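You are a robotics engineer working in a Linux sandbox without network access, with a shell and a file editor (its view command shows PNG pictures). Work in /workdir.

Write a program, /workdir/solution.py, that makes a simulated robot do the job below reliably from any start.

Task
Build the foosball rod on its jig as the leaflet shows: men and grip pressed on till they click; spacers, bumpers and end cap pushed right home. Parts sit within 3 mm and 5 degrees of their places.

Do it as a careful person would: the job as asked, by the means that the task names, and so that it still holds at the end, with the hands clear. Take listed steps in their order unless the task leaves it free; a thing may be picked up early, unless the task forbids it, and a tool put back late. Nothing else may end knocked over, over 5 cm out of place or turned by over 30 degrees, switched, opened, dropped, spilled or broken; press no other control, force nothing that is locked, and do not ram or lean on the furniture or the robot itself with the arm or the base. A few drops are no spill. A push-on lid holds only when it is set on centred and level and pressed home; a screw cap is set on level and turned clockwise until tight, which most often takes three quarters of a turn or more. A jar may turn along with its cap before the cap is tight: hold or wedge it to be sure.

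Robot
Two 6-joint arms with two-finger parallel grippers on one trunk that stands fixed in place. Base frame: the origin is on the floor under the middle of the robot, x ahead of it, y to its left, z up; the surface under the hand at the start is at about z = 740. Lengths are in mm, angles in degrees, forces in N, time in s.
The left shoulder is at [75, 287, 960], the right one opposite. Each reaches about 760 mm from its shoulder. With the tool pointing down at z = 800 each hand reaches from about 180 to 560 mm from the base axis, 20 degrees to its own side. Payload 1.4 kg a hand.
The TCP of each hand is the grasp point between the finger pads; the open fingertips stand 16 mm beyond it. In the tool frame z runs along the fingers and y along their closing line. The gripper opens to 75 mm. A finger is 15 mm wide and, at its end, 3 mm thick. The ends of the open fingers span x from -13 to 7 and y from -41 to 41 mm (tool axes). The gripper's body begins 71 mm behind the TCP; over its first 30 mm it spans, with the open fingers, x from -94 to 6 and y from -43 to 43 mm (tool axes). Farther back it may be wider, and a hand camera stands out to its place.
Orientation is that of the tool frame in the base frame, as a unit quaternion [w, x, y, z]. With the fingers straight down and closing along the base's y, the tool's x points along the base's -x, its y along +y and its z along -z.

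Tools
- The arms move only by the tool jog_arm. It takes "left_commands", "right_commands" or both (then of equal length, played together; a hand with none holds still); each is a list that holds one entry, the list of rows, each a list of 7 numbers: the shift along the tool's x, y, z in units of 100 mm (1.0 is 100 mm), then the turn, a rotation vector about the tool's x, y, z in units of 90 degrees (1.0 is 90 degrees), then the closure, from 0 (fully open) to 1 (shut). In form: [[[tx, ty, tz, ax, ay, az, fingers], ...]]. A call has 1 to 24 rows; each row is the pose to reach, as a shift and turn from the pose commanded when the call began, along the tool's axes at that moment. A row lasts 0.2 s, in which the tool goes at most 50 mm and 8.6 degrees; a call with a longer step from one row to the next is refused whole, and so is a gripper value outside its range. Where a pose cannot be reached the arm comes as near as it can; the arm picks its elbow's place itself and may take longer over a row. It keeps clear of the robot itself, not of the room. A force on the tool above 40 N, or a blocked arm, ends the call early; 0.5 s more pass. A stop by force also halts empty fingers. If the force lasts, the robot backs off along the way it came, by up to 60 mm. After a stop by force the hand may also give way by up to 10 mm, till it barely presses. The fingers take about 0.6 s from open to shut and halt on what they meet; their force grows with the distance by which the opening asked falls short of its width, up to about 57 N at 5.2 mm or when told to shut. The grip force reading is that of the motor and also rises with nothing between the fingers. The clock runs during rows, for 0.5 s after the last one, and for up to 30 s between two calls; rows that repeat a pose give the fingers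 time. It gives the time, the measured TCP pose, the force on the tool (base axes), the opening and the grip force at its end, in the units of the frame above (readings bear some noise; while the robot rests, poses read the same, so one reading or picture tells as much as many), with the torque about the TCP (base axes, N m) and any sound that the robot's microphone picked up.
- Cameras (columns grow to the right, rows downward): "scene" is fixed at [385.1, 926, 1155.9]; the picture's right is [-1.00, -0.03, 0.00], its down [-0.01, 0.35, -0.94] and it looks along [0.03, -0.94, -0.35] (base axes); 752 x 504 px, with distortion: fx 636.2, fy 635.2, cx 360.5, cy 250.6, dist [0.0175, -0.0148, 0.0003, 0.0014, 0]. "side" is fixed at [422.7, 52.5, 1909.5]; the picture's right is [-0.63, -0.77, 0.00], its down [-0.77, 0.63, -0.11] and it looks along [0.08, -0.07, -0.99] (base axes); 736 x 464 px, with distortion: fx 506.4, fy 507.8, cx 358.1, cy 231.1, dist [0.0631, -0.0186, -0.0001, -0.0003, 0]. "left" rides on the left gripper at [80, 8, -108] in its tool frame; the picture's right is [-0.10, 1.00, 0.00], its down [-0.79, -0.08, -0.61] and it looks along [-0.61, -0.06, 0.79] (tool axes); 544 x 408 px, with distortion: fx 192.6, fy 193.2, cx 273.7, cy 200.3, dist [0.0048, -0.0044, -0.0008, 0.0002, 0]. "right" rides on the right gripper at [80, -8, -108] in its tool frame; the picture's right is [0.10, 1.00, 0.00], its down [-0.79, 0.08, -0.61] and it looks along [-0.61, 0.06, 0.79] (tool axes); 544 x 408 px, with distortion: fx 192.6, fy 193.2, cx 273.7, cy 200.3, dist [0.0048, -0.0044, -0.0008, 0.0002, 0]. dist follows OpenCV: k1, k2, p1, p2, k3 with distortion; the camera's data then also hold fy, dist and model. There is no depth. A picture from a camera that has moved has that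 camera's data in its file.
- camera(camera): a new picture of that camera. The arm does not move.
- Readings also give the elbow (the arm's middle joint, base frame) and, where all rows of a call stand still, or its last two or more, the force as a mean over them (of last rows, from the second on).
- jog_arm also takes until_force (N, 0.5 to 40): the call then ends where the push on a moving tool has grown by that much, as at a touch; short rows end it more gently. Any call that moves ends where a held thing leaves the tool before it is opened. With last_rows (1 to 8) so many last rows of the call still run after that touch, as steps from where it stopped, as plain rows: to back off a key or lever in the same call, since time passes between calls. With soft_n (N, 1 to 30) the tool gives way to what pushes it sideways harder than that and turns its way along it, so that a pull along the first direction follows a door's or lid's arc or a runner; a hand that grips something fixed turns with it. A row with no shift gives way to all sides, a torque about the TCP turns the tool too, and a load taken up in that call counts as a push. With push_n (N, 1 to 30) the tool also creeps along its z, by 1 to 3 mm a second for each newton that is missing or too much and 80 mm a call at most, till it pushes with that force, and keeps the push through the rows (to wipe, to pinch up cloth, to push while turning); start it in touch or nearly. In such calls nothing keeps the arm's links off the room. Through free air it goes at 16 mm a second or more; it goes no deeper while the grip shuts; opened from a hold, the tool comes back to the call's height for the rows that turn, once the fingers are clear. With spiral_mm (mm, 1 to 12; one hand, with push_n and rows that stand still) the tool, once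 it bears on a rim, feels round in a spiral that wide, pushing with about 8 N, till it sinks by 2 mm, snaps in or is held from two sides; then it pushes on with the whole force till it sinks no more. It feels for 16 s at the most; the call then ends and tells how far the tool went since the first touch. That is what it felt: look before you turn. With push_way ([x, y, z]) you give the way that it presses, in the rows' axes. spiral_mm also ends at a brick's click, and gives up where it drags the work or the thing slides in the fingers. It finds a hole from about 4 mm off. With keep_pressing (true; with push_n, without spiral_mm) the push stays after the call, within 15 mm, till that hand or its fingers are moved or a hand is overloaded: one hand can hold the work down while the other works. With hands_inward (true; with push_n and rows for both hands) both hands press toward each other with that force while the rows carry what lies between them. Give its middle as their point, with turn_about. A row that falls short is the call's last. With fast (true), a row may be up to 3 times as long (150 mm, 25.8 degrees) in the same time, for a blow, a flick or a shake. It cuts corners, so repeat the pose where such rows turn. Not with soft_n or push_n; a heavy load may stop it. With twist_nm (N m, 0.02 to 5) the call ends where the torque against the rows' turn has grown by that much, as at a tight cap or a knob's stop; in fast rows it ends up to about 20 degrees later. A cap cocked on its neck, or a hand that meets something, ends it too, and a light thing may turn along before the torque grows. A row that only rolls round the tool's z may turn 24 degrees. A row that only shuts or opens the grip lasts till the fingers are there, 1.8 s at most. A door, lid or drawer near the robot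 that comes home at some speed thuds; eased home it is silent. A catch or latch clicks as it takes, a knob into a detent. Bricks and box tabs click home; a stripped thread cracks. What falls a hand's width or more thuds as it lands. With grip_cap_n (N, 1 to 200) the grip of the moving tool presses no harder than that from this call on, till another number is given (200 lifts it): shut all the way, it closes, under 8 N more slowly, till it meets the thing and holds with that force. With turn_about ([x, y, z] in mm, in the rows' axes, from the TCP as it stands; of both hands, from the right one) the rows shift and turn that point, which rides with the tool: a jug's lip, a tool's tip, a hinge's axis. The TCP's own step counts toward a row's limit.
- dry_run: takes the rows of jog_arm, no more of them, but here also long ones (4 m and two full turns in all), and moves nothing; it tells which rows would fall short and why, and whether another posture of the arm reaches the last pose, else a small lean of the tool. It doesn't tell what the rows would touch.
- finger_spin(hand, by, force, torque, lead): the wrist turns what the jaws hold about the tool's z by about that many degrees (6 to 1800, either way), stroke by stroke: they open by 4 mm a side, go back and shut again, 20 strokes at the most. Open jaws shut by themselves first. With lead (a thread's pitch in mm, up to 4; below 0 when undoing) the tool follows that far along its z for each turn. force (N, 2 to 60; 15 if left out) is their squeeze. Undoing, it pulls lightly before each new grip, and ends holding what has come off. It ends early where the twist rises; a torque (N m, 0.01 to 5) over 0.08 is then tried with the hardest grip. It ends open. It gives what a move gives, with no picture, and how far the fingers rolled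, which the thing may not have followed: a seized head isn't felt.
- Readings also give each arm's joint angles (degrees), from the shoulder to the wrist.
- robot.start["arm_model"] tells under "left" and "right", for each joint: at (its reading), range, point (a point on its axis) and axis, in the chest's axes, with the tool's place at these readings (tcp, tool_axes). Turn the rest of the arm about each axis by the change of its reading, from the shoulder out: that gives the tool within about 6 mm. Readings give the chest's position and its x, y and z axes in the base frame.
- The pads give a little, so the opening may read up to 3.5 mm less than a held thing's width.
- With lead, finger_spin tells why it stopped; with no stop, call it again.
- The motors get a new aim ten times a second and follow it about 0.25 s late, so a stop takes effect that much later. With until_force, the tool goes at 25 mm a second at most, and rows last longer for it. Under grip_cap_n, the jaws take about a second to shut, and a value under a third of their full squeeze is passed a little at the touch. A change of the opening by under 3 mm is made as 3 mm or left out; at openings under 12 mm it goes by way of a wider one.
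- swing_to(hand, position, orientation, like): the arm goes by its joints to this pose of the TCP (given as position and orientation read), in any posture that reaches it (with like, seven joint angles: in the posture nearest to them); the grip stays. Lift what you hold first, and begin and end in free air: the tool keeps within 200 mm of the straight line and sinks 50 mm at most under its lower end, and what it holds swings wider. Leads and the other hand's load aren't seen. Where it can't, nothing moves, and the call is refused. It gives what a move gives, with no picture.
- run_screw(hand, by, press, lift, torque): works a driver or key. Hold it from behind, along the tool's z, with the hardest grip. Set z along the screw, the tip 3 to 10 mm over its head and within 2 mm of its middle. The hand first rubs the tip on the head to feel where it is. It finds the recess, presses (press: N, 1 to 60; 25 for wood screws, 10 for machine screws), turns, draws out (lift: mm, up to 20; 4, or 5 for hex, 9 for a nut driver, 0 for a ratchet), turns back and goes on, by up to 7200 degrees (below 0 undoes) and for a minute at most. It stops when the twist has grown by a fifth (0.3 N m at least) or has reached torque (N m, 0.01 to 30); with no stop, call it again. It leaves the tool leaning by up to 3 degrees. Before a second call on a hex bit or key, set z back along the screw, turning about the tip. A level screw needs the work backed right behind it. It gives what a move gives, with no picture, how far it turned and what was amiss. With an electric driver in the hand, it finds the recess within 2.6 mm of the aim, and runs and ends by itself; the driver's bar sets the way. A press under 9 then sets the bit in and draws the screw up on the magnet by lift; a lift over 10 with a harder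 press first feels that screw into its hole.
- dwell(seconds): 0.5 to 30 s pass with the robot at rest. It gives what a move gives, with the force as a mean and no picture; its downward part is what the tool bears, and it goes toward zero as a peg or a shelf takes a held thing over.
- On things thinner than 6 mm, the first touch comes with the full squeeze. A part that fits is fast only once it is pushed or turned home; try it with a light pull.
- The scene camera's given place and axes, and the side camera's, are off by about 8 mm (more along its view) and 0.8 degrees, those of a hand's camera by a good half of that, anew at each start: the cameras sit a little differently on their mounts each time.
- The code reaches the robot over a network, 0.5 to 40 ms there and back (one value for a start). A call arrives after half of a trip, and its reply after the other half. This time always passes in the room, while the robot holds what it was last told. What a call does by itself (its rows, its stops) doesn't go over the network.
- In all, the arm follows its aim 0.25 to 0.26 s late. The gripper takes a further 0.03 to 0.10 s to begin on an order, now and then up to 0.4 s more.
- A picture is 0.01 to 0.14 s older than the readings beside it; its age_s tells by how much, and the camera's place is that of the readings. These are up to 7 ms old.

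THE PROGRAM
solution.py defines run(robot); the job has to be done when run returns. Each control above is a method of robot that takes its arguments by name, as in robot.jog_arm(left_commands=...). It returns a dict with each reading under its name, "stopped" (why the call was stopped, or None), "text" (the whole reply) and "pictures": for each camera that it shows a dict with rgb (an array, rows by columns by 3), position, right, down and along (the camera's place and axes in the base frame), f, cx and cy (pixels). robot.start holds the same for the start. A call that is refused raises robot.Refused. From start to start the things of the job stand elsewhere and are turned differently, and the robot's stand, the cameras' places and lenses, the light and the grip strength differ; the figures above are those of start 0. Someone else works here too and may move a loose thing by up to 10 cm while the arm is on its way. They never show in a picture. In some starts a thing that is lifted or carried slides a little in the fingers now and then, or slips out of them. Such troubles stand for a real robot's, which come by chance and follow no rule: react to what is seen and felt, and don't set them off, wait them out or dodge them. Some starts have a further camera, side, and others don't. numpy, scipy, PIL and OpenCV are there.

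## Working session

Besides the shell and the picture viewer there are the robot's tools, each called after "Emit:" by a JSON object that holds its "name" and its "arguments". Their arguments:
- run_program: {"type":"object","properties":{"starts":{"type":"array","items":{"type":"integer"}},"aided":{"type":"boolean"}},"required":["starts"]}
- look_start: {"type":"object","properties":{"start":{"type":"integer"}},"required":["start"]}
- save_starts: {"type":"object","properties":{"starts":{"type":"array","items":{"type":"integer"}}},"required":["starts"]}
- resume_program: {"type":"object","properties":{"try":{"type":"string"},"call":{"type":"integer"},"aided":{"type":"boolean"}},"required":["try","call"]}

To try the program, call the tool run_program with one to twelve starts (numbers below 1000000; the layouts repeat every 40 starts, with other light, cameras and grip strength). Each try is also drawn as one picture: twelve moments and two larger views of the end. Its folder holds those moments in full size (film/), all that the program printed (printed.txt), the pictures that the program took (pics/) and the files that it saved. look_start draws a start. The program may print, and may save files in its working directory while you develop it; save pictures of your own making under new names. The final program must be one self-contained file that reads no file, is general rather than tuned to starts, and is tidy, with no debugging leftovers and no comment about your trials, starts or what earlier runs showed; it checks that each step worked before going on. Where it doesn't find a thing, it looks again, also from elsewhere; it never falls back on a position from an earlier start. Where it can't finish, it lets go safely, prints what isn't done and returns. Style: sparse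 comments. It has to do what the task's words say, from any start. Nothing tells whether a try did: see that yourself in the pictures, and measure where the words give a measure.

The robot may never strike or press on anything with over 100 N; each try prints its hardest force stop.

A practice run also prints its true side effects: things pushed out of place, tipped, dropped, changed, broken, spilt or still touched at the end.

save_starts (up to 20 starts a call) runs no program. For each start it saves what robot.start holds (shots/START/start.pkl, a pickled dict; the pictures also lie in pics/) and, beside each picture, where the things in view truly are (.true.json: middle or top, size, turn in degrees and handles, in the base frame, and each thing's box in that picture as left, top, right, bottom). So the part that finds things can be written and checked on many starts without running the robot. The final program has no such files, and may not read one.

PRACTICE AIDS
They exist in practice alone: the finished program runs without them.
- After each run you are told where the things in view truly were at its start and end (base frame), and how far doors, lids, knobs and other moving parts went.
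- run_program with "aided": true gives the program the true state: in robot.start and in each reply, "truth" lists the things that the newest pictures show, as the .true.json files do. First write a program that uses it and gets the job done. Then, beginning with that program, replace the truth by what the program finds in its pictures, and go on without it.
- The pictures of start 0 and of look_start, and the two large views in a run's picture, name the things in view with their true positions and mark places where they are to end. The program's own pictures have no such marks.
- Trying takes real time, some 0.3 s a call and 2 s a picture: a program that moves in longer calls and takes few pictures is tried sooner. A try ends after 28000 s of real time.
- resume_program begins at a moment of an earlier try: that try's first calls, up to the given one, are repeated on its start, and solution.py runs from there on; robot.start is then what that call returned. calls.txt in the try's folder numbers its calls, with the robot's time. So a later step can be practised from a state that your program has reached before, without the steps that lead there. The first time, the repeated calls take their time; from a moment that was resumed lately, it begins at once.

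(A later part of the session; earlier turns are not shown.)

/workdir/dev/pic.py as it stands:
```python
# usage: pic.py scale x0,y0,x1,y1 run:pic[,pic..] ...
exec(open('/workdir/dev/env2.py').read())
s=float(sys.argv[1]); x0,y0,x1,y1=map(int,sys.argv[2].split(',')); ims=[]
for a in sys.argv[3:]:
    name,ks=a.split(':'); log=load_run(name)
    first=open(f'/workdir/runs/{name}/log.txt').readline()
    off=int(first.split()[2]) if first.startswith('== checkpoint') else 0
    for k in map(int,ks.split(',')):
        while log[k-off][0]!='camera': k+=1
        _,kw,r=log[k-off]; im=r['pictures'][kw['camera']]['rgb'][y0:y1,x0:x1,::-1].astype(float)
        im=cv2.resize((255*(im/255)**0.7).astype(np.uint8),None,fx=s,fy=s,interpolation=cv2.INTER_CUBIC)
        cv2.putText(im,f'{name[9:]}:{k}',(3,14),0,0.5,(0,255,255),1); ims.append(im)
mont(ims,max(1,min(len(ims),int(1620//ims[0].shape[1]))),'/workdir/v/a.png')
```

View /workdir/v/a.png

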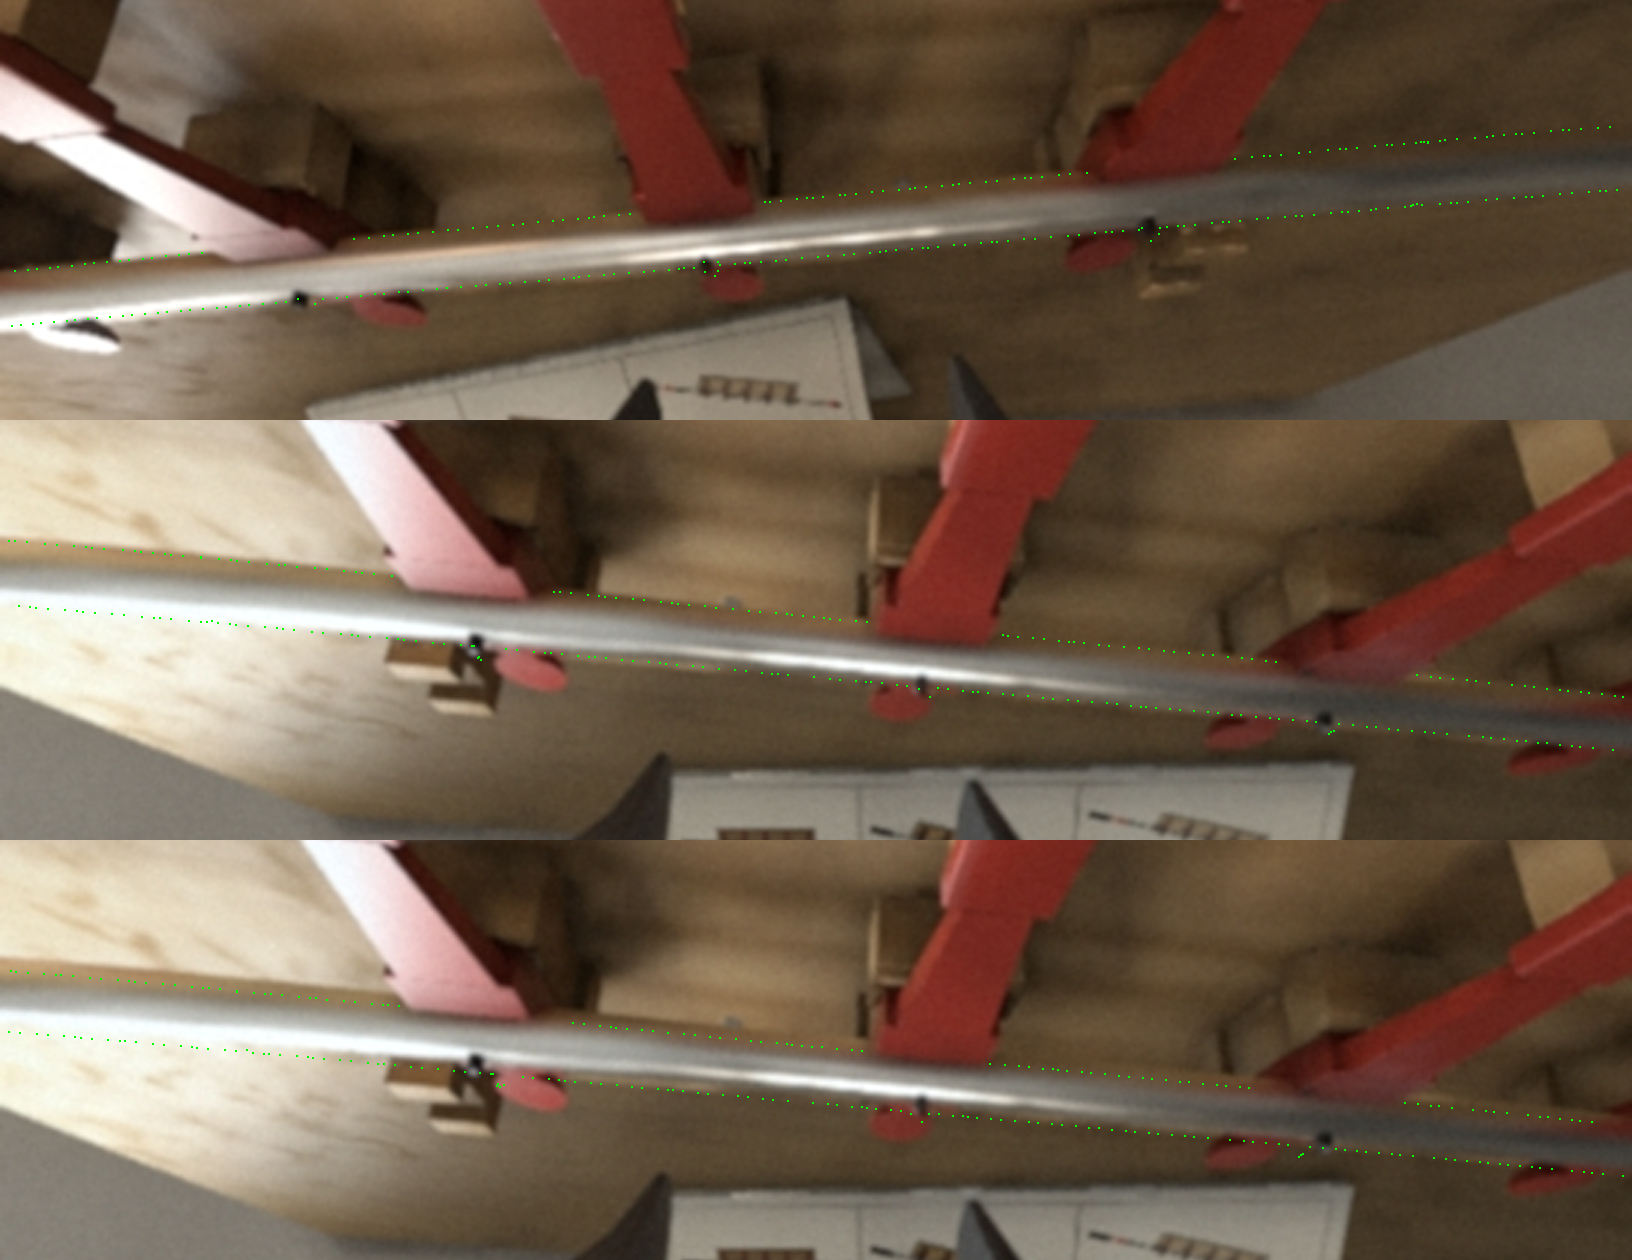

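```bash
cd /workdir; grep -n -v "^    travel\|^    settle\|look right\|look left\|   shell \[\|   tube \[" runs/036_start182/log.txt | cut -c1-200 | grep -A28 -m1 "rod grasp"; echo; grep -n -v "^    travel\|^    settle\|look right\|look left\|   shell \[\|   tube \[\|TRUE\|before\|in hand" runs/036_start175/log.txt | cut -c1-160 | grep -A130 -m1 "grip at"
```

```text
354:rod grasp left [np.float64(180.0), np.float64(35.0), np.float64(-15.0), np.float64(1.0), np.float64(1.3747484355269846)]
355:rod grasp right [np.float64(330.0), np.float64(35.0), np.float64(0.0), np.float64(1.0), np.float64(1.5546031311234132)]
360:    rod 0.38 364 [ 1.   0.  -0.4  0.2  0.   0.1] pins -0.5 -6.0 0.63 at [ 85.   -0.5 -17.8   0.2   0.    0.1]
363:    rod 0.35 379 [-0.7  0.  -0.8 -0.  -0.   0. ] pins 0.0 0.0 0.65 at [ 84.3  -0.5 -18.6   0.2   0.    0.1]
365:    gripped [(15.5, array([-1.2 , -0.14,  0.34])), (15.5, array([-0.33, -0.16, -0.04]))]
368:    rod 0.37 324 [ 0.6 -0.   0.4  0.5 -0.   0.5] pins 2.0 15.0 0.45 at [ 0.6  0.3 32.3 -0.  -0.1  0.6]
372:    rod 0.34 329 [-0.1  0.   0.7 -0.  -0.   0. ] pins 1.0 6.0 0.59 at [-0.4 -1.2 10.8 -0.7 -0.1 -0.6]
376:    rod 0.35 327 [-0.1  0.   0.6  0.  -0.   0. ] pins 1.0 6.0 0.62 at [ 0.6  0.6 10.1  0.   0.2 -0.3]
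380:    rod 0.37 318 [-0.1  0.   0.6 -0.  -0.   0. ] pins 1.0 6.0 0.61 at [ 0.5  0.6 10.2  0.   0.4 -0.2]
381:    drawn 8.2 [(array([0.5, 7.6, 5. ]), array([-0.7,  0.1,  0.6])), (array([1.4, 8.9, 4.7]), array([ 0.8, -0.8, -0.4]))]
382:    drawn -0.5 [(array([ 0.8, -1.3,  4.9]), array([-0.11,  2.5 ,  0.19])), (array([2.3, 0.4, 3.6]), array([-2.48,  2.2 ,  3.51]))]
387:    rod 0.45 905 [ 4.9 -0.   4.  -0.  -0.   0. ] pins 2.5 -18.0 0.65 at [ 4.9  2.5  4.5 -0.  -0.   0. ]
388:Trouble with the rod: the rod isn't down in its place.
389:== checkpoint 225 t=333.1 cpu=43
402:missing []
403:rod grasp left [np.float64(180.0), np.float64(25.0), np.float64(0.0), np.float64(1.0), np.float64(0.8814543969623403)]
404:rod grasp right [np.float64(330.0), np.float64(25.0), np.float64(0.0), np.float64(1.0), np.float64(1.3214775593739256)]
409:    rod 0.57 399 [-0.6  0.  -1.7 -0.1 -0.  -0.2] pins 0.5 -9.0 0.68 at [ 4.4  3.   2.7 -0.1 -0.  -0.1]
412:    rod 0.47 415 [ 0.3  0.  -0.4 -0.1 -0.  -0. ] pins 0.0 -12.0 0.59 at [ 4.7  3.   2.3 -0.2 -0.  -0.1]
414:    gripped [(15.2, array([-1.06, -0.04,  0.31])), (15.2, array([0.62, 0.35, 0.23]))]
417:    rod 0.46 342 [ 0.9 -0.  -1.6 -0.4 -0.  -0.1] pins -1.0 0.0 0.41 at [ 2.2  0.4 32.3 -0.7 -0.1 -0.3]
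421:    rod 0.45 347 [ 0.4 -0.  -0.5 -0.1 -0.   0. ] pins -0.5 3.0 0.34 at [-0.2  0.2 11.3  0.1 -0.2  0.2]
422:    drawn 6.2 [(array([ 1.7,  5.8, -1.9]), array([ 0.59, -2.1 , -2.1 ])), (array([ 0.2,  6.7, -2.2]), array([ 0.39, -1.51, -2.3 ]))]
423:    drawn -2.4 [(array([ 1.9, -2.8, -3. ]), array([ 1.57,  2.79, -3.22])), (array([ 0.8, -2.1, -2.3]), array([ 2.58,  3.7 , -1.53]))]
428:    rod 0.45 807 [ 0.7 -0.   0.4 -0.2 -0.  -0.1] pins -1.0 -12.0 0.66 at [ 0.7 -1.   0.9 -0.2 -0.  -0.1]
429:== checkpoint 277 t=414.5 cpu=47
430:striped at [-136.  -29.] -1 left grasp 5 -> 3
433:    refind 0.64 234 [ 0.4  0.  -0.8 -0.2 -0.7 -0.1]
435:    refind 0.61 240 [ 0.5 -0.  -0.1  0.  -0.1  0. ]

974:grip at [-120. -395.   31.] [ 0.02  1.   -0.  ] right grasp 202 cost 2.6
976:    [pic 760]    travel [-0.6  0.5 -1.4 -0.3 -0.1  0.1]
978:    refind 0.53 109 [-0.1 -0.4  0.1 -1.   0.2  0.6]
980:    refind 0.65 121 [-0.1  0.5  0.  -2.   0.  -0.4]
983:    gripped 30.0 0 [-4.1  1.3 -0.9  0.2  1.2  0.4]
990:    backward -0.02
991:TAP [0.5 0. ] [0. 0.]
1005:    enter 2.5 3.7 [-1.18 -1.51 -0.41] 28.8 
1006:    bore [-0.8 -0.3  4.4] [-0.6 -0.8 61.4]
1007:    enter 5.5 2.8 [ 0.87 -6.07 -1.39] 28.8 
1008:    enter 9.0 3.3 [-1.1  -8.01 -0.51] 28.8 
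1011:    backward -0.03
1012:TAP [1.5 0.5] [-0.3 -0.4]
1026:    enter 2.5 1.0 [-0.17 -2.79 -0.94] 28.8 
1027:    bore [1.1 0.7 2.3] [-1.9  0.4 59.3]
1028:    enter 5.5 1.1 [ 1.07 -5.66 -1.59] 28.8 
1029:    enter 9.0 1.7 [ 0.89 -7.87 -1.52] 28.8 
1032:    backward -0.02
1033:TAP [2. 0.] [-1.1 -0. ]
1047:    enter 2.5 3.9 [ 0.62 -1.87 -1.33] 28.8 
1048:    bore [ 1.8 -2.2  4.8] [-0.3  0.4 61.8]
1049:    enter 5.5 3.2 [ 0.48 -6.37 -1.39] 28.8 
1050:    enter 9.0 4.8 [-0.32 -5.8  -0.18] 28.8 
1053:    backward -0.02
1054:TAP [ 1.5 -1. ] [-0.7  0.2]
1068:    enter 2.5 2.7 [-0.28 -1.79 -0.72] 28.8 
1069:    bore [-0.5 -1.   3.6] [-1.5  0.2 60.6]
1070:    enter 5.5 2.4 [ 1.07 -6.06 -2.19] 28.8 
1071:    enter 9.0 3.1 [-0.2  -7.59 -0.71] 28.8 
1074:    backward -0.01
1075:TAP [-2.  0.] [-1.1  0.2]
1081:    enter 2.5 2.6 [-1.28 -2.2  -1.32] 28.8 
1082:    bore [0.6 2.3 3.6] [-0.8  1.9 60.6]
1083:    enter 5.5 2.1 [-0.03 -5.59 -0.98] 28.8 
1084:    enter 9.0 2.2 [ 0.22 -8.99 -0.43] 28.8 
1087:    backward -0.01
1088:TAP [-2.5 -0.5] [-0.9  1.1]
1102:    enter 2.5 2.1 [-0.48 -2.09 -0.83] 28.8 
1103:    bore [-0.8  2.6  3.1] [-1.1  2.2 60.1]
1104:    enter 5.5 0.6 [ 1.08 -6.96 -1.91] 28.8 
1105:    enter 9.0 2.1 [ 0.19 -7.88 -1.51] 28.8 
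1108:    backward 0.00
1109:TAP [ 2.5 -1.5] [-1.   1.6]
1115:    enter 2.5 2.2 [ 0.53 -2.87 -1.64] 28.8 
1116:    bore [ 0.8 -3.   3.6] [-0.5  2.3 60.6]
1117:    enter 5.5 2.7 [ 0.96 -4.68 -0.77] 28.8 
1118:    enter 9.0 2.1 [ 0.62 -9.58 -0.94] 28.8 
1121:    backward -0.00
1122:TAP [1.5 2. ] [-0.8  2. ]
1136:    enter 2.5 3.4 [-2.49 -1.03 -0.4 ] 28.8 
1137:    bore [ 0.3 -2.5  3.9] [ 0.1 -1.1 60.9]
1138:    enter 5.5 2.6 [-0.04 -4.99 -1.07] 28.8 
1139:    enter 9.0 3.2 [-0.22 -6.59 -0.99] 28.8 
1142:    backward 0.00
1143:TAP [-2.  -1.5] [-0.3  0.5]
1153:    enter 2.5 3.1 [-0.9  -0.51 -0.3 ] 28.8 
1154:    bore [-2.6  1.2  3.4] [-0.7  0.3 60.4]
1155:    enter 5.5 1.7 [-0.32 -6.2  -0.39] 28.8 
1156:    enter 9.0 3.0 [-0.11 -7.09 -0.9 ] 28.8 
1159:    backward 0.00
1160:TAP [1.5 2. ] [-0.5  0.4]
1166:    enter 2.5 1.7 [-0.06 -2.99 -0.64] 28.8 
1167:    bore [2.3 0.3 3.1] [-1.2  0.5 60.1]
1168:    enter 5.5 1.1 [ 1.09 -6.78 -0.2 ] 28.8 
1169:    enter 9.0 1.8 [-0.5  -8.49 -1.22] 28.8 
1172:    backward -0.01
1173:TAP [ 0.5 -3. ] [-0.8  0.4]
1187:    enter 2.5 2.5 [ 0.13 -2.49 -0.44] 28.8 
1188:    bore [-2.5 -1.6  3.6] [-1.3  0.5 60.6]
1189:    enter 5.5 2.2 [ 0.28 -6.47 -1.59] 28.8 
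1190:    enter 9.0 2.3 [ 0.11 -9.38 -1.64] 28.8 
1193:    backward -0.02
1194:Trouble with the right grip: the grip doesn't go on the rod.
1195:== checkpoint 932 t=1324.0 cpu=93
1196:    stage at [-121.  -395.    30.6] [ 69. -68.  70.] 0.23065120164922914
1202:    refind 0.48 113 [-0.9 -0.2  1.   2.2  0.3 -1. ]
1215:missing []
1216:grip at [-121. -395.   31.] [-0. -1. -0.] right grasp 193 cost 2.6
1218:    [pic 962]    travel [ 0.8  0.6  1.5 -0.1 -0.4  0. ]
1220:    refind 0.38 112 [-0.  -0.2  0.1  1.   0.3  0.4]
1222:    refind 0.49 143 [-0.2 -0.5 -0.1  0.8  0.1 -0.1]
1225:    gripped 29.6 0 [ 0.7  1.1  0.9 -0.   0.4  0.1]
1232:    backward 0.03
1233:TAP [0.5 0. ] [0. 0.]
1239:    enter 2.5 5.9 [-0.66 -2.9  -0.44] 29.6 
1240:    bore [-1.3 -2.3  7.3] [ 0.6 -2.3 64.3]
1241:    enter 5.5 22.1 [-1.29 -1.39 -2.01] 32.4 
1242:RESULT [ 0.9 -2.1 79.7] True
1243:    drive 0.0 12 54.1 [ 0.1  0.  -0.6  0.2 -1.1] [ 0.17 -1.92 -0.28] 32.4 
1244:    drive 3.0 8 51.2 [-0.   0.2 -0.4  0.4 -0.9] [-0.16 -3.29 -0.55] 32.4 
1245:    drive 6.0 8 46.5 [-0.5 -0.3 -0.2  0.5 -0.9] [-0.56 -3.11 -0.14] 32.4 
1246:    drive 2.1 16 39.1 [-0.2  0.2 -0.8  0.5 -1.6] [-0.26 -2.81  0.16] 32.4 
1247:    drive 5.1 8 38.3 [-0.1  0.  -0.4  0.9 -1.3] [-0.34 -4.9  -0.47] 32.4 
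1248:    drive 8.1 8 33.3 [-0.2  0.2  0.1  1.  -1. ] [-0.6  -7.41  0.3 ] 32.4 
1249:    drive 6.4 16 16.6 [-0.8  0.2  0.   0.8 -0.9] [-0.94 -4.52  0.74] 32.4 
1250:    drive 3.5 17 2.0 [-0.6  0.5 -0.1  0.6 -1. ] [-0.65 -3.8  -0.35] 32.4 
1251:    drive 2.8 5 -1.0 [-0.9  0.2  0.   0.5 -1. ] [-0.47 -2.92 -0.01] 32.4 
1252:    drive 5.8 5 -1.5 [-0.9  0.1  0.2  0.7 -0.7] [-0.73 -6.99 -0.23] 32.4 
1253:    drive 8.8 5 -1.0 [-1.1  0.2  0.1 -0.1 -0.7] [  0.61 -11.3   -0.62] 32.4 
1254:    drive 11.8 5 -1.8 [-1.3 -0.2  0.2  0.1 -0.5] [  0.72 -12.69  -0.43] 32.4 
1255:    drive 14.8 5 -1.6 [-1.6 -0.4  0.1 -0.  -0.8] [  0.93 -16.64   0.46] 32.4 
1256:    HEARD 999 heard: snap
1257:    drive 22 5 -2.9 [-1.8 -0.5  0.6  0.3 -0.3] [  0.52 -23.42   1.13] 32.0 
1259:    refind 0.58 120 [ 0.4  1.2  0.3  0.5 -0.1  0.7]
1260:    left at [   0.4 -440.3   47.7] True
1261:== checkpoint 1004 t=1442.9 cpu=98
1266:    rod 0.44 1488 [-0.5  0.3 -0.7 -0.   0.4  0.1] pins 13.0 -27.0 0.29 at [-0.5  0.3 -0.2 -0.   0.4  0.1]
1267:== checkpoint 1010 t=1459.3 cpu=99
1268:== end 1010 t=1459.3 cpu=99
```

```bash
cd /workdir; grep -n "grip at\|restage grip\|Trouble\|stage at\|RESULT\|checkpoint" runs/036_start173/log.txt | cut -c1-160 | tail -42;  grep -n -v "^    travel\|^    settle\|look right\|look left\|   shell \[\|   tube \[\|TRUE" runs/036_start173/log.txt | cut -c1-160 | grep -A70 -m1 "grip at"; for d in runs/03[456]_start*; do echo $d $(grep "grip at" $d/log.txt | awk '{print $(NF-2)}' | tr '\n' ' ') taps $(sed -n '/^grip at/,$p' $d/log.txt | grep -c "^TAP"); done
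```

```text
607:== checkpoint 466 t=665.6 cpu=65
659:RESULT [ 1.  -2.4 25.2] True
672:== checkpoint 526 t=738.1 cpu=68
687:== checkpoint 542 t=754.8 cpu=69
717:RESULT [ 0.8  1.2 34.3] True
733:== checkpoint 586 t=814.0 cpu=71
767:RESULT [-0.5 -2.4 32.4] True
785:== checkpoint 634 t=878.3 cpu=73
818:RESULT [ 0.9 -0.  35. ] True
829:== checkpoint 675 t=921.4 cpu=75
830:grip at [-121. -395.   31.] [0. 1. 0.] right grasp 203 cost 2.5
1033:Trouble with the right grip: the grip doesn't go on the rod.
1034:== checkpoint 833 t=1130.9 cpu=83
1035:    stage at [-121.  -395.    30.6] [ 68. -68.  70.] 0.22409649180684488
1055:grip at [-121. -395.   31.] [-0.01 -1.   -0.  ] right grasp 193 cost 2.5
1262:Trouble with the right grip: the grip doesn't go on the rod.
1263:== checkpoint 1025 t=1402.8 cpu=95
1264:    stage at [-121.  -395.    30.6] [ 68. -68.  70.] 0.2245181264256345
1289:grip at [-121. -396.   31.] [-0.01 -1.   -0.  ] right grasp 192 cost 2.5
1488:Trouble with the right grip: the grip doesn't go on the rod.
1489:== checkpoint 1199 t=1668.8 cpu=106
1490:    stage at [-121.  -395.    30.6] [ 69. -68.  70.] 0.22562840423120606
1515:grip at [-120. -397.   31.] [-0. -1. -0.] right grasp 215 cost 2.5
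1722:Trouble with the right grip: the grip doesn't go on the rod.
1723:== checkpoint 1392 t=1949.1 cpu=118
1724:    stage at [-121.  -395.    30.6] [ 69. -68.  70.] 0.2258394098319937
1749:grip at [-121. -396.   31.] [-0. -1. -0.] right grasp 194 cost 2.5
1941:Trouble with the right grip: the grip doesn't go on the rod.
1942:== checkpoint 1572 t=2236.4 cpu=129
1943:    stage at [-121.  -395.    30.6] [ 69. -69.  70.] 0.22649591991566742
1945:Trouble with the right grip: the grip slipped out of the hand.
1946:== checkpoint 1578 t=2252.3 cpu=129
1982:shove grip at [ -21. -434.   16.] [   9. -485.    0.] [-0.5  0.9  0. ] 50 right [-32.  56.   0.   0.   0.   0.] 2.1
2016:== checkpoint 1639 t=2357.2 cpu=141
2017:grip at [ -43. -388.   16.] [-0.18  0.98 -0.  ] right grasp 131 cost 3.1
2097:Trouble with the right grip: the grip is the wrong way round.
2098:== checkpoint 1704 t=2439.0 cpu=145
2099:    stage at [-121.  -395.    30.6] [ 68. -68.  70.] 0.1967716268360378
2124:grip at [-121. -394.   31.] [-0. -1.  0.] right grasp 193 cost 2.5
2307:RESULT [-4.1 -5.  77.4] True
2323:== checkpoint 1901 t=2719.7 cpu=156
2329:== checkpoint 1907 t=2736.3 cpu=157
830:grip at [-121. -395.   31.] [0. 1. 0.] right grasp 203 cost 2.5
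832:    [pic 677]    travel [-0.4 -1.2 -0.2 -0.1 -0.  -0.1]
834:    refind 0.50 98 [-7.6  0.3 -0.5  0.8 -0.9  0.6]
836:    refind 0.46 122 [-0.9 -0.6  0.2 -1.7  0.4 -1.2]
839:    gripped 29.5 0 [ 4.6  0.6  2.1  0.6 -1.1  1. ]
840:    [pic 688]    in hand 0 0.55 77 [-0.  -0.   0.5  0.  -1.  -0.1] 0.55 0.55 0.55 0.51 0.51
844:    [pic 690]    in hand 3 0.72 93 [-2.9 -0.8  9.1 -0.   0.2 -0.1] 0.45 0.36 0.45 0.72 0.71
846:    backward -0.01
848:    [pic 692]    in hand 0 0.72 76 [-0.5 -0.1  0.9  0.  -0.4  0. ] 0.72 0.72 0.71 0.72 0.72
850:    backward -0.02
851:TAP [0.5 0. ] [0. 0.]
853:    [pic 697]    in hand 0 0.71 76 [-0.5 -0.1  0.9  0.  -0.3  0. ] 0.71 0.72 0.71
855:    before [ 1.1 -1.7  3.7] [-0.  1.  0.]
857:    [pic 701]    in hand 0 0.72 76 [-0.5 -0.1  0.9  0.  -0.3  0. ] 0.72 0.72 0.72
859:    before [ 0.1 -0.4  0.4] [-0.  1.  0.]
861:    enter 2.5 3.4 [-1.19 -1.6  -0.2 ] 29.6 
862:    bore [-1.  -0.4  4.2] [-0.7 -1.  61.2]
863:    enter 5.5 2.5 [ 0.32 -6.3  -1.11] 29.6 
864:    enter 9.0 3.6 [ 0.33 -8.   -1.52] 29.6 
865:    [pic 706]    in hand 0 0.70 76 [-0.5 -0.1  0.8  0.  -0.4  0. ] 0.70 0.70 0.70 0.70 0.71
867:    backward -0.02
868:TAP [1.5 0.5] [-0.4 -0.5]
870:    [pic 711]    in hand 0 0.71 76 [-0.5 -0.1  0.9  0.  -0.3  0. ] 0.71 0.72 0.71
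872:    before [-0.5  1.8  0.5] [0. 1. 0.]
874:    enter 2.5 1.3 [ 1.22 -4.39 -1.91] 29.6 
875:    bore [1.6 1.  3.3] [-1.8  0.9 60.3]
876:    enter 5.5 1.2 [ 1.73 -7.29 -1.22] 29.6 
877:    enter 9.0 2.1 [  0.94 -10.19  -1.32] 29.6 
878:    [pic 716]    in hand 0 0.70 76 [-0.5 -0.1  0.7  0.  -0.3  0. ] 0.70 0.70 0.70 0.70 0.70
880:    backward -0.04
881:TAP [2. 0.] [-1.1  0.2]
883:    [pic 721]    in hand 0 0.71 76 [-0.5 -0.1  0.7  0.  -0.3  0. ] 0.71 0.72 0.71
885:    before [2.  2.8 0.5] [0. 1. 0.]
887:    [pic 725]    in hand 0 0.72 76 [-0.5 -0.1  0.7  0.  -0.2  0. ] 0.72 0.72 0.72
889:    before [ 1.4 -0.9  1.2] [-0.  1. -0.]
891:    [pic 727]    in hand 0 0.70 76 [-0.5 -0.1  0.7  0.  -0.2  0. ] 0.70 0.70 0.70
893:    before [ 0.8 -0.3  0.5] [-0.  1. -0.]
895:    enter 2.5 1.8 [-0.6 -0.6 -0.3] 29.6 
896:    bore [-0.6 -4.3  2.1] [ 0.1 -2.8 59.1]
897:    enter 5.5 0.7 [ 0.92 -6.6  -0.81] 29.6 
898:    enter 9.0 1.7 [-0.17 -7.8  -0.82] 29.6 
899:    [pic 732]    in hand 0 0.72 76 [-0.5 -0.1  0.6  0.  -0.4 -0. ] 0.72 0.72 0.72 0.72 0.73
901:    backward -0.02
902:TAP [2. 0.] [-0.5 -1.3]
904:    [pic 737]    in hand 0 0.72 76 [-0.5 -0.   0.6  0.  -0.4 -0. ] 0.72 0.72 0.72
906:    before [2.1 1.8 0.7] [ 0.  1. -0.]
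908:    [pic 741]    in hand 0 0.71 76 [-0.5 -0.1  0.6  0.  -0.4 -0. ] 0.71 0.71 0.71
910:    before [0.8 1.1 0.4] [0. 1. 0.]
912:    [pic 743]    in hand 0 0.72 76 [-0.5 -0.1  0.6  0.  -0.4 -0. ] 0.72 0.72 0.71
914:    before [1.1 1.4 0.4] [0. 1. 0.]
916:    enter 2.5 3.0 [ 1.72 -4.29 -1.31] 29.6 
917:    bore [ 3.1 -2.   5. ] [ 0.9  0.1 62. ]
918:    enter 5.5 5.6 [-1.69 -1.9  -0.9 ] 29.6 
919:    enter 9.0 3.9 [ 0.03 -9.   -0.92] 29.5 
920:    [pic 748]    in hand 0 0.70 76 [-0.5 -0.1  0.6  0.  -0.6 -0. ] 0.70 0.71 0.70 0.71 0.71
922:    backward -0.02
923:TAP [1.5 0. ] [ 0.2 -0.6]
925:    [pic 752]    in hand 0 0.71 76 [-0.5 -0.1  0.6  0.  -0.5 -0. ] 0.71 0.71 0.71
927:    before [ 0.1 -0.6  0.3] [0. 1. 0.]
929:    enter 2.5 2.5 [ 0.81 -2.59 -1.91] 29.6 
930:    bore [2.6 0.3 3.7] [-0.1  1.7 60.7]
931:    enter 5.5 2.9 [-0.08 -5.1  -1.51] 29.6 
932:    enter 9.0 3.8 [-0.17 -7.3  -2.42] 29.6 
933:    [pic 757]    in hand 0 0.74 76 [-0.5 -0.   0.6  0.  -0.7 -0. ] 0.74 0.74 0.74 0.74 0.75
935:    backward -0.03
936:TAP [ 1.5 -0.5] [0.1 0.6]
938:    [pic 762]    in hand 0 0.72 76 [-0.5 -0.   0.5  0.  -0.6 -0. ] 0.72 0.71 0.72
940:    before [0.3 2.2 2.2] [0.   1.   0.01]
942:    [pic 766]    in hand 0 0.73 76 [-0.5 -0.   0.5  0.  -0.6 -0. ] 0.73 0.73 0.73
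944:    before [1.  1.3 1. ] [0.01 1.   0.  ]
946:    [pic 770]    in hand 0 0.71 76 [-0.5 -0.   0.5  0.  -0.6 -0. ] 0.71 0.71 0.71
runs/034_start128 203 taps 1
runs/034_start129 taps 0
runs/034_start130 202 taps 1
runs/034_start131 202 taps 1
runs/034_start132 202 taps 1
runs/034_start134 203 taps 2
runs/034_start135 202 taps 1
runs/034_start137 106 taps 2
runs/034_start139 10 taps 1
runs/034_start142 202 taps 2
runs/034_start143 202 taps 1
runs/034_start145 202 taps 6
runs/035_start160 202 215 22 taps 5
runs/035_start161 203 taps 2
runs/035_start162 10 taps 10
runs/035_start163 10 taps 1
runs/035_start164 202 taps 3
runs/035_start165 202 taps 3
runs/035_start166 10 taps 2
runs/035_start167 10 taps 1
runs/035_start168 202 taps 1
runs/035_start169 taps 0
runs/035_start170 202 taps 4
runs/035_start171 202 taps 4
runs/036_start172 taps 0
runs/036_start173 203 193 192 215 194 0. 131 193 taps 63
runs/036_start174 203 taps 1
runs/036_start175 202 193 taps 12
runs/036_start176 202 taps 2
runs/036_start177 106 taps 1
runs/036_start179 taps 0
runs/036_start180 202 taps 2
runs/036_start181 202 taps 1
runs/036_start182 202 taps 3
runs/036_start183 202 taps 1
runs/036_start184 202 taps 6
```

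```bash
cd /workdir; python3 dev/pic.py 2 130,40,400,290 036_start173:688,701,727,766,860,1060 036_start175:775,790,972 035_start162:700 036_start183:700 >/dev/null 2>&1 || echo fail; for r in 035_start162 036_start183 036_start184 034_start145 036_start175; do echo $r; sed -n '/^grip at/,$p' runs/$r/log.txt | grep -o "pic [0-9]*" | tr -d 'pic' | head -14 | tr '\n' ' '; echo;  sed -n '/^grip at/,$p' runs/$r/log.txt | grep RESULT; done; for d in runs/03[456]_start*; do echo $d $(grep RESULT $d/log.txt | sed 's/RESULT//; s/True//' | awk '{printf "%s", $0}' | sed 's/ *[0-9.]*\]/]/g'); done
```

```text
035_start162
 728  730  732  737  739  744  747  750  755  759  763  767  772  777 
RESULT [-4.8 -2.8 78.9] True
036_start183
 675  677  679  686  689  692  694  714  716  719 
RESULT [ 3.6 -0.1 75.8] True
036_start184
 608  610  612  617  619  624  628  633  637  641  646  649  654  657 
RESULT [-1.8 -1.7 75.2] True
034_start145
 675  677  679  686  688  692  697  699  704  709  713  717  722  727 
RESULT [ 5.3 -1.8 77. ] True
036_start175
 760  762  764  771  773  777  781  785  790  795  799  803  808  813 
RESULT [ 0.9 -2.1 79.7] True
runs/034_start128 [-0.5 -0.6] [-0.6 -2.6 19.] [-0.5 -1.1] [ 0.7 -2.8] [-0.4 -0.7] [ 1.1 -2.4]
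runs/034_start129 [ 0.5 1.7] [ 0.9 -2.9]
runs/034_start130 [-2.4 1.1 27.] [-0.4 -0.9] [-0.3 -1.2] [-0. -1.1] [ 0.3 -1.3] [ 1.5 -0.9]
runs/034_start131 [-2.4 1.4 25.] [ 0.6 -1.6] [-1.1 2.9] [ 0.5 -1.] [ 1.5 1.1] [ 1.5 -1.]
runs/034_start132 [ 1.2 -0.7] [ 1.4 0.6] [ 0.3 1.2 32.] [ 1.6 0.8] [ 0.6 -0.2] [-0.3 0.5]
runs/034_start134 [-0.1 1.3] [-0.9 -1.9] [-1.2 0.4] [ 1.3 -2.2] [ 0.2 0.7] [ 3.1 -2.]
runs/034_start135 [ 0.2 2.3] [ 0.7 -0.3 21.] [ 0.3 2.] [-1.3 -0.9] [ 0.6 2.1] [-0.4 0.2]
runs/034_start137 [ 0.2 2.1] [-0.3 -1.2] [-0. 1.7] [-0.7 -1.6] [-0.3 1.7] [-1.5 -0.7]
runs/034_start139 [ 0.4 0.8] [ 2. 1.3] [ 0.3 1.1 38.] [ 0.8 0.4 31.] [-0.3 2.2] [ 1.5 -0.1]
runs/034_start142 [-2.3 -0.1] [ 2. -0.4] [-1.2 -0.6] [ 3. -2.2] [-1. -0.5] [ 5.2 -2.2]
runs/034_start143 [-0.3 1.1] [ 2.1 -1.2 22.] [-0.2 0.6] [ 1.2 -3.4 31.] [-0.6 0.6] [ 3.2 -2.5]
runs/034_start145 [-1.1 1.8 23.] [ 1.1 -0.3] [ 0.3 1.4] [-1. -2.9] [-0. 0.7] [ 5.3 -1.8 77.]
runs/035_start160 [ 0.3 -0.] [ 0.3 -1.5] [-1.2 1.4] [-1.1 0.1 33.] [-0.5 1.] [ 0.9 0.4]
runs/035_start161 [-1.3 0.7] [-1.3 -1.] [ 0.9 0.5] [-0.8 -0.5] [-1.2 -0.7] [ 3.6 -2.]
runs/035_start162 [ 1. 1.3] [ 0.7 -0.4] [-0.2 1.5] [-0.3 -0.4] [-0.1 1.6] [-4.8 -2.8]
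runs/035_start163 [ 1.1 0.8] [ 0.4 -0.7] [ 0.4 0.6] [-0.7 -0.7] [ 0.2 0.1] [-1.6 -1.2]
runs/035_start164 [-0.9 3.1] [ 2.6 -1.4] [ 0.1 2.] [ 1.5 -2.8] [ 0.3 0.9 30.] [ 1.7 -1.9]
runs/035_start165 [-1. 1.8] [-0.5 -3.] [-1.5 1.8] [ 0.3 -0.8] [-0.8 0.6] [ 3.4 -1.4]
runs/035_start166 [-0.4 1.3] [ 0.9 -0.4] [-0.1 1.2] [-1.8 -0.7 29.] [ 0.8 0.3] [ 2.3 -0.]
runs/035_start167 [ 0.3 1.2] [ 1.1 -0.3 24.] [ 0.1 -0.5] [-1.8 -1.4] [-0.1 -1.1] [-0.6 -1.5]
runs/035_start168 [-0.6 0.2] [ 1.9 -2.1] [-1.4 -0.6] [ 1.8 -1.9] [-0.2 0.1] [-0.5 -3.2]
runs/035_start169
runs/035_start170 [-0.6 0.3 26.] [-0.6 -1.] [ 0.2 -0.4] [-0.6 -1.3] [ 3.5 0.3] [ 5.9 -1.2]
runs/035_start171 [-0.7 0.8] [ 1.9 -1.3] [-0.8 1.9] [ 1.6 -3.2] [ 0.4 0.1] [ 4.1 -2.8]
runs/036_start172 [ 1.4 0.5]
runs/036_start173 [-0.2 1.2] [ 1. -2.4] [ 0.8 1.2] [-0.5 -2.4] [ 0.9 -0. 35.] [-4.1 -5.]
runs/036_start174 [ 0.3 -1.2] [-0.1 -0.2 16.] [-0.4 -1.5] [ 0.1 -0.7] [-0.2 -1.5] [ 2.8 -0.4]
runs/036_start175 [ 3.4 0.4] [ 1.7 -0.4] [-0.9 2. 33.] [-0.4 -1.5] [-0.2 1.2] [ 0.9 -2.1]
runs/036_start176 [-4. 1.8] [-0.8 -0.5] [-0.5 1.5] [-1. -0.3] [ 0.6 1.4] [ 4.3 0.4]
runs/036_start177 [ 1.5 0.9] [ 1.3 -1.6] [-0.2 0.6] [-2. -1.] [ 0.2 0.3] [-1.1 -1.8]
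runs/036_start179
runs/036_start180 [ 0.1 0.1] [-1.4 -3.7 24.] [ 0.1 -0.1] [-3.4 -4.1] [ 0.2 0.1] [ 4.3 -2.3]
runs/036_start181 [-0.3 1.8] [ 2.7 -0.5] [-0.8 2.1] [ 1.5 -1.4] [ 2.6 0.1] [ 0.3 -1.2]
runs/036_start182 [-1.7 -0.1] [ 0.6 -1.5] [-1.8 -0.7] [ 0.2 -1.6] [-1.1 -0.8] [ 4.3 -1.1]
runs/036_start183 [ 1.5 0.1] [ 3.2 0.1] [ 2.4 1.5] [ 0.8 1.6] [ 2.1 -0.8] [ 1.5 0.4] [ 3.6 -0.1]
runs/036_start184 [-0.2 -0.] [-0.3 -1.6] [ 0.2 -1.] [ 0.3 -1.1] [ 0.4 -0.4] [-1.8 -1.7]
```

```bash
cd /workdir; python3 dev/pic.py 2 140,20,410,260 036_start173:688,701,860 036_start175:771,785,972 035_start162:737,747 036_start183:686
```

```text
(no output)
```

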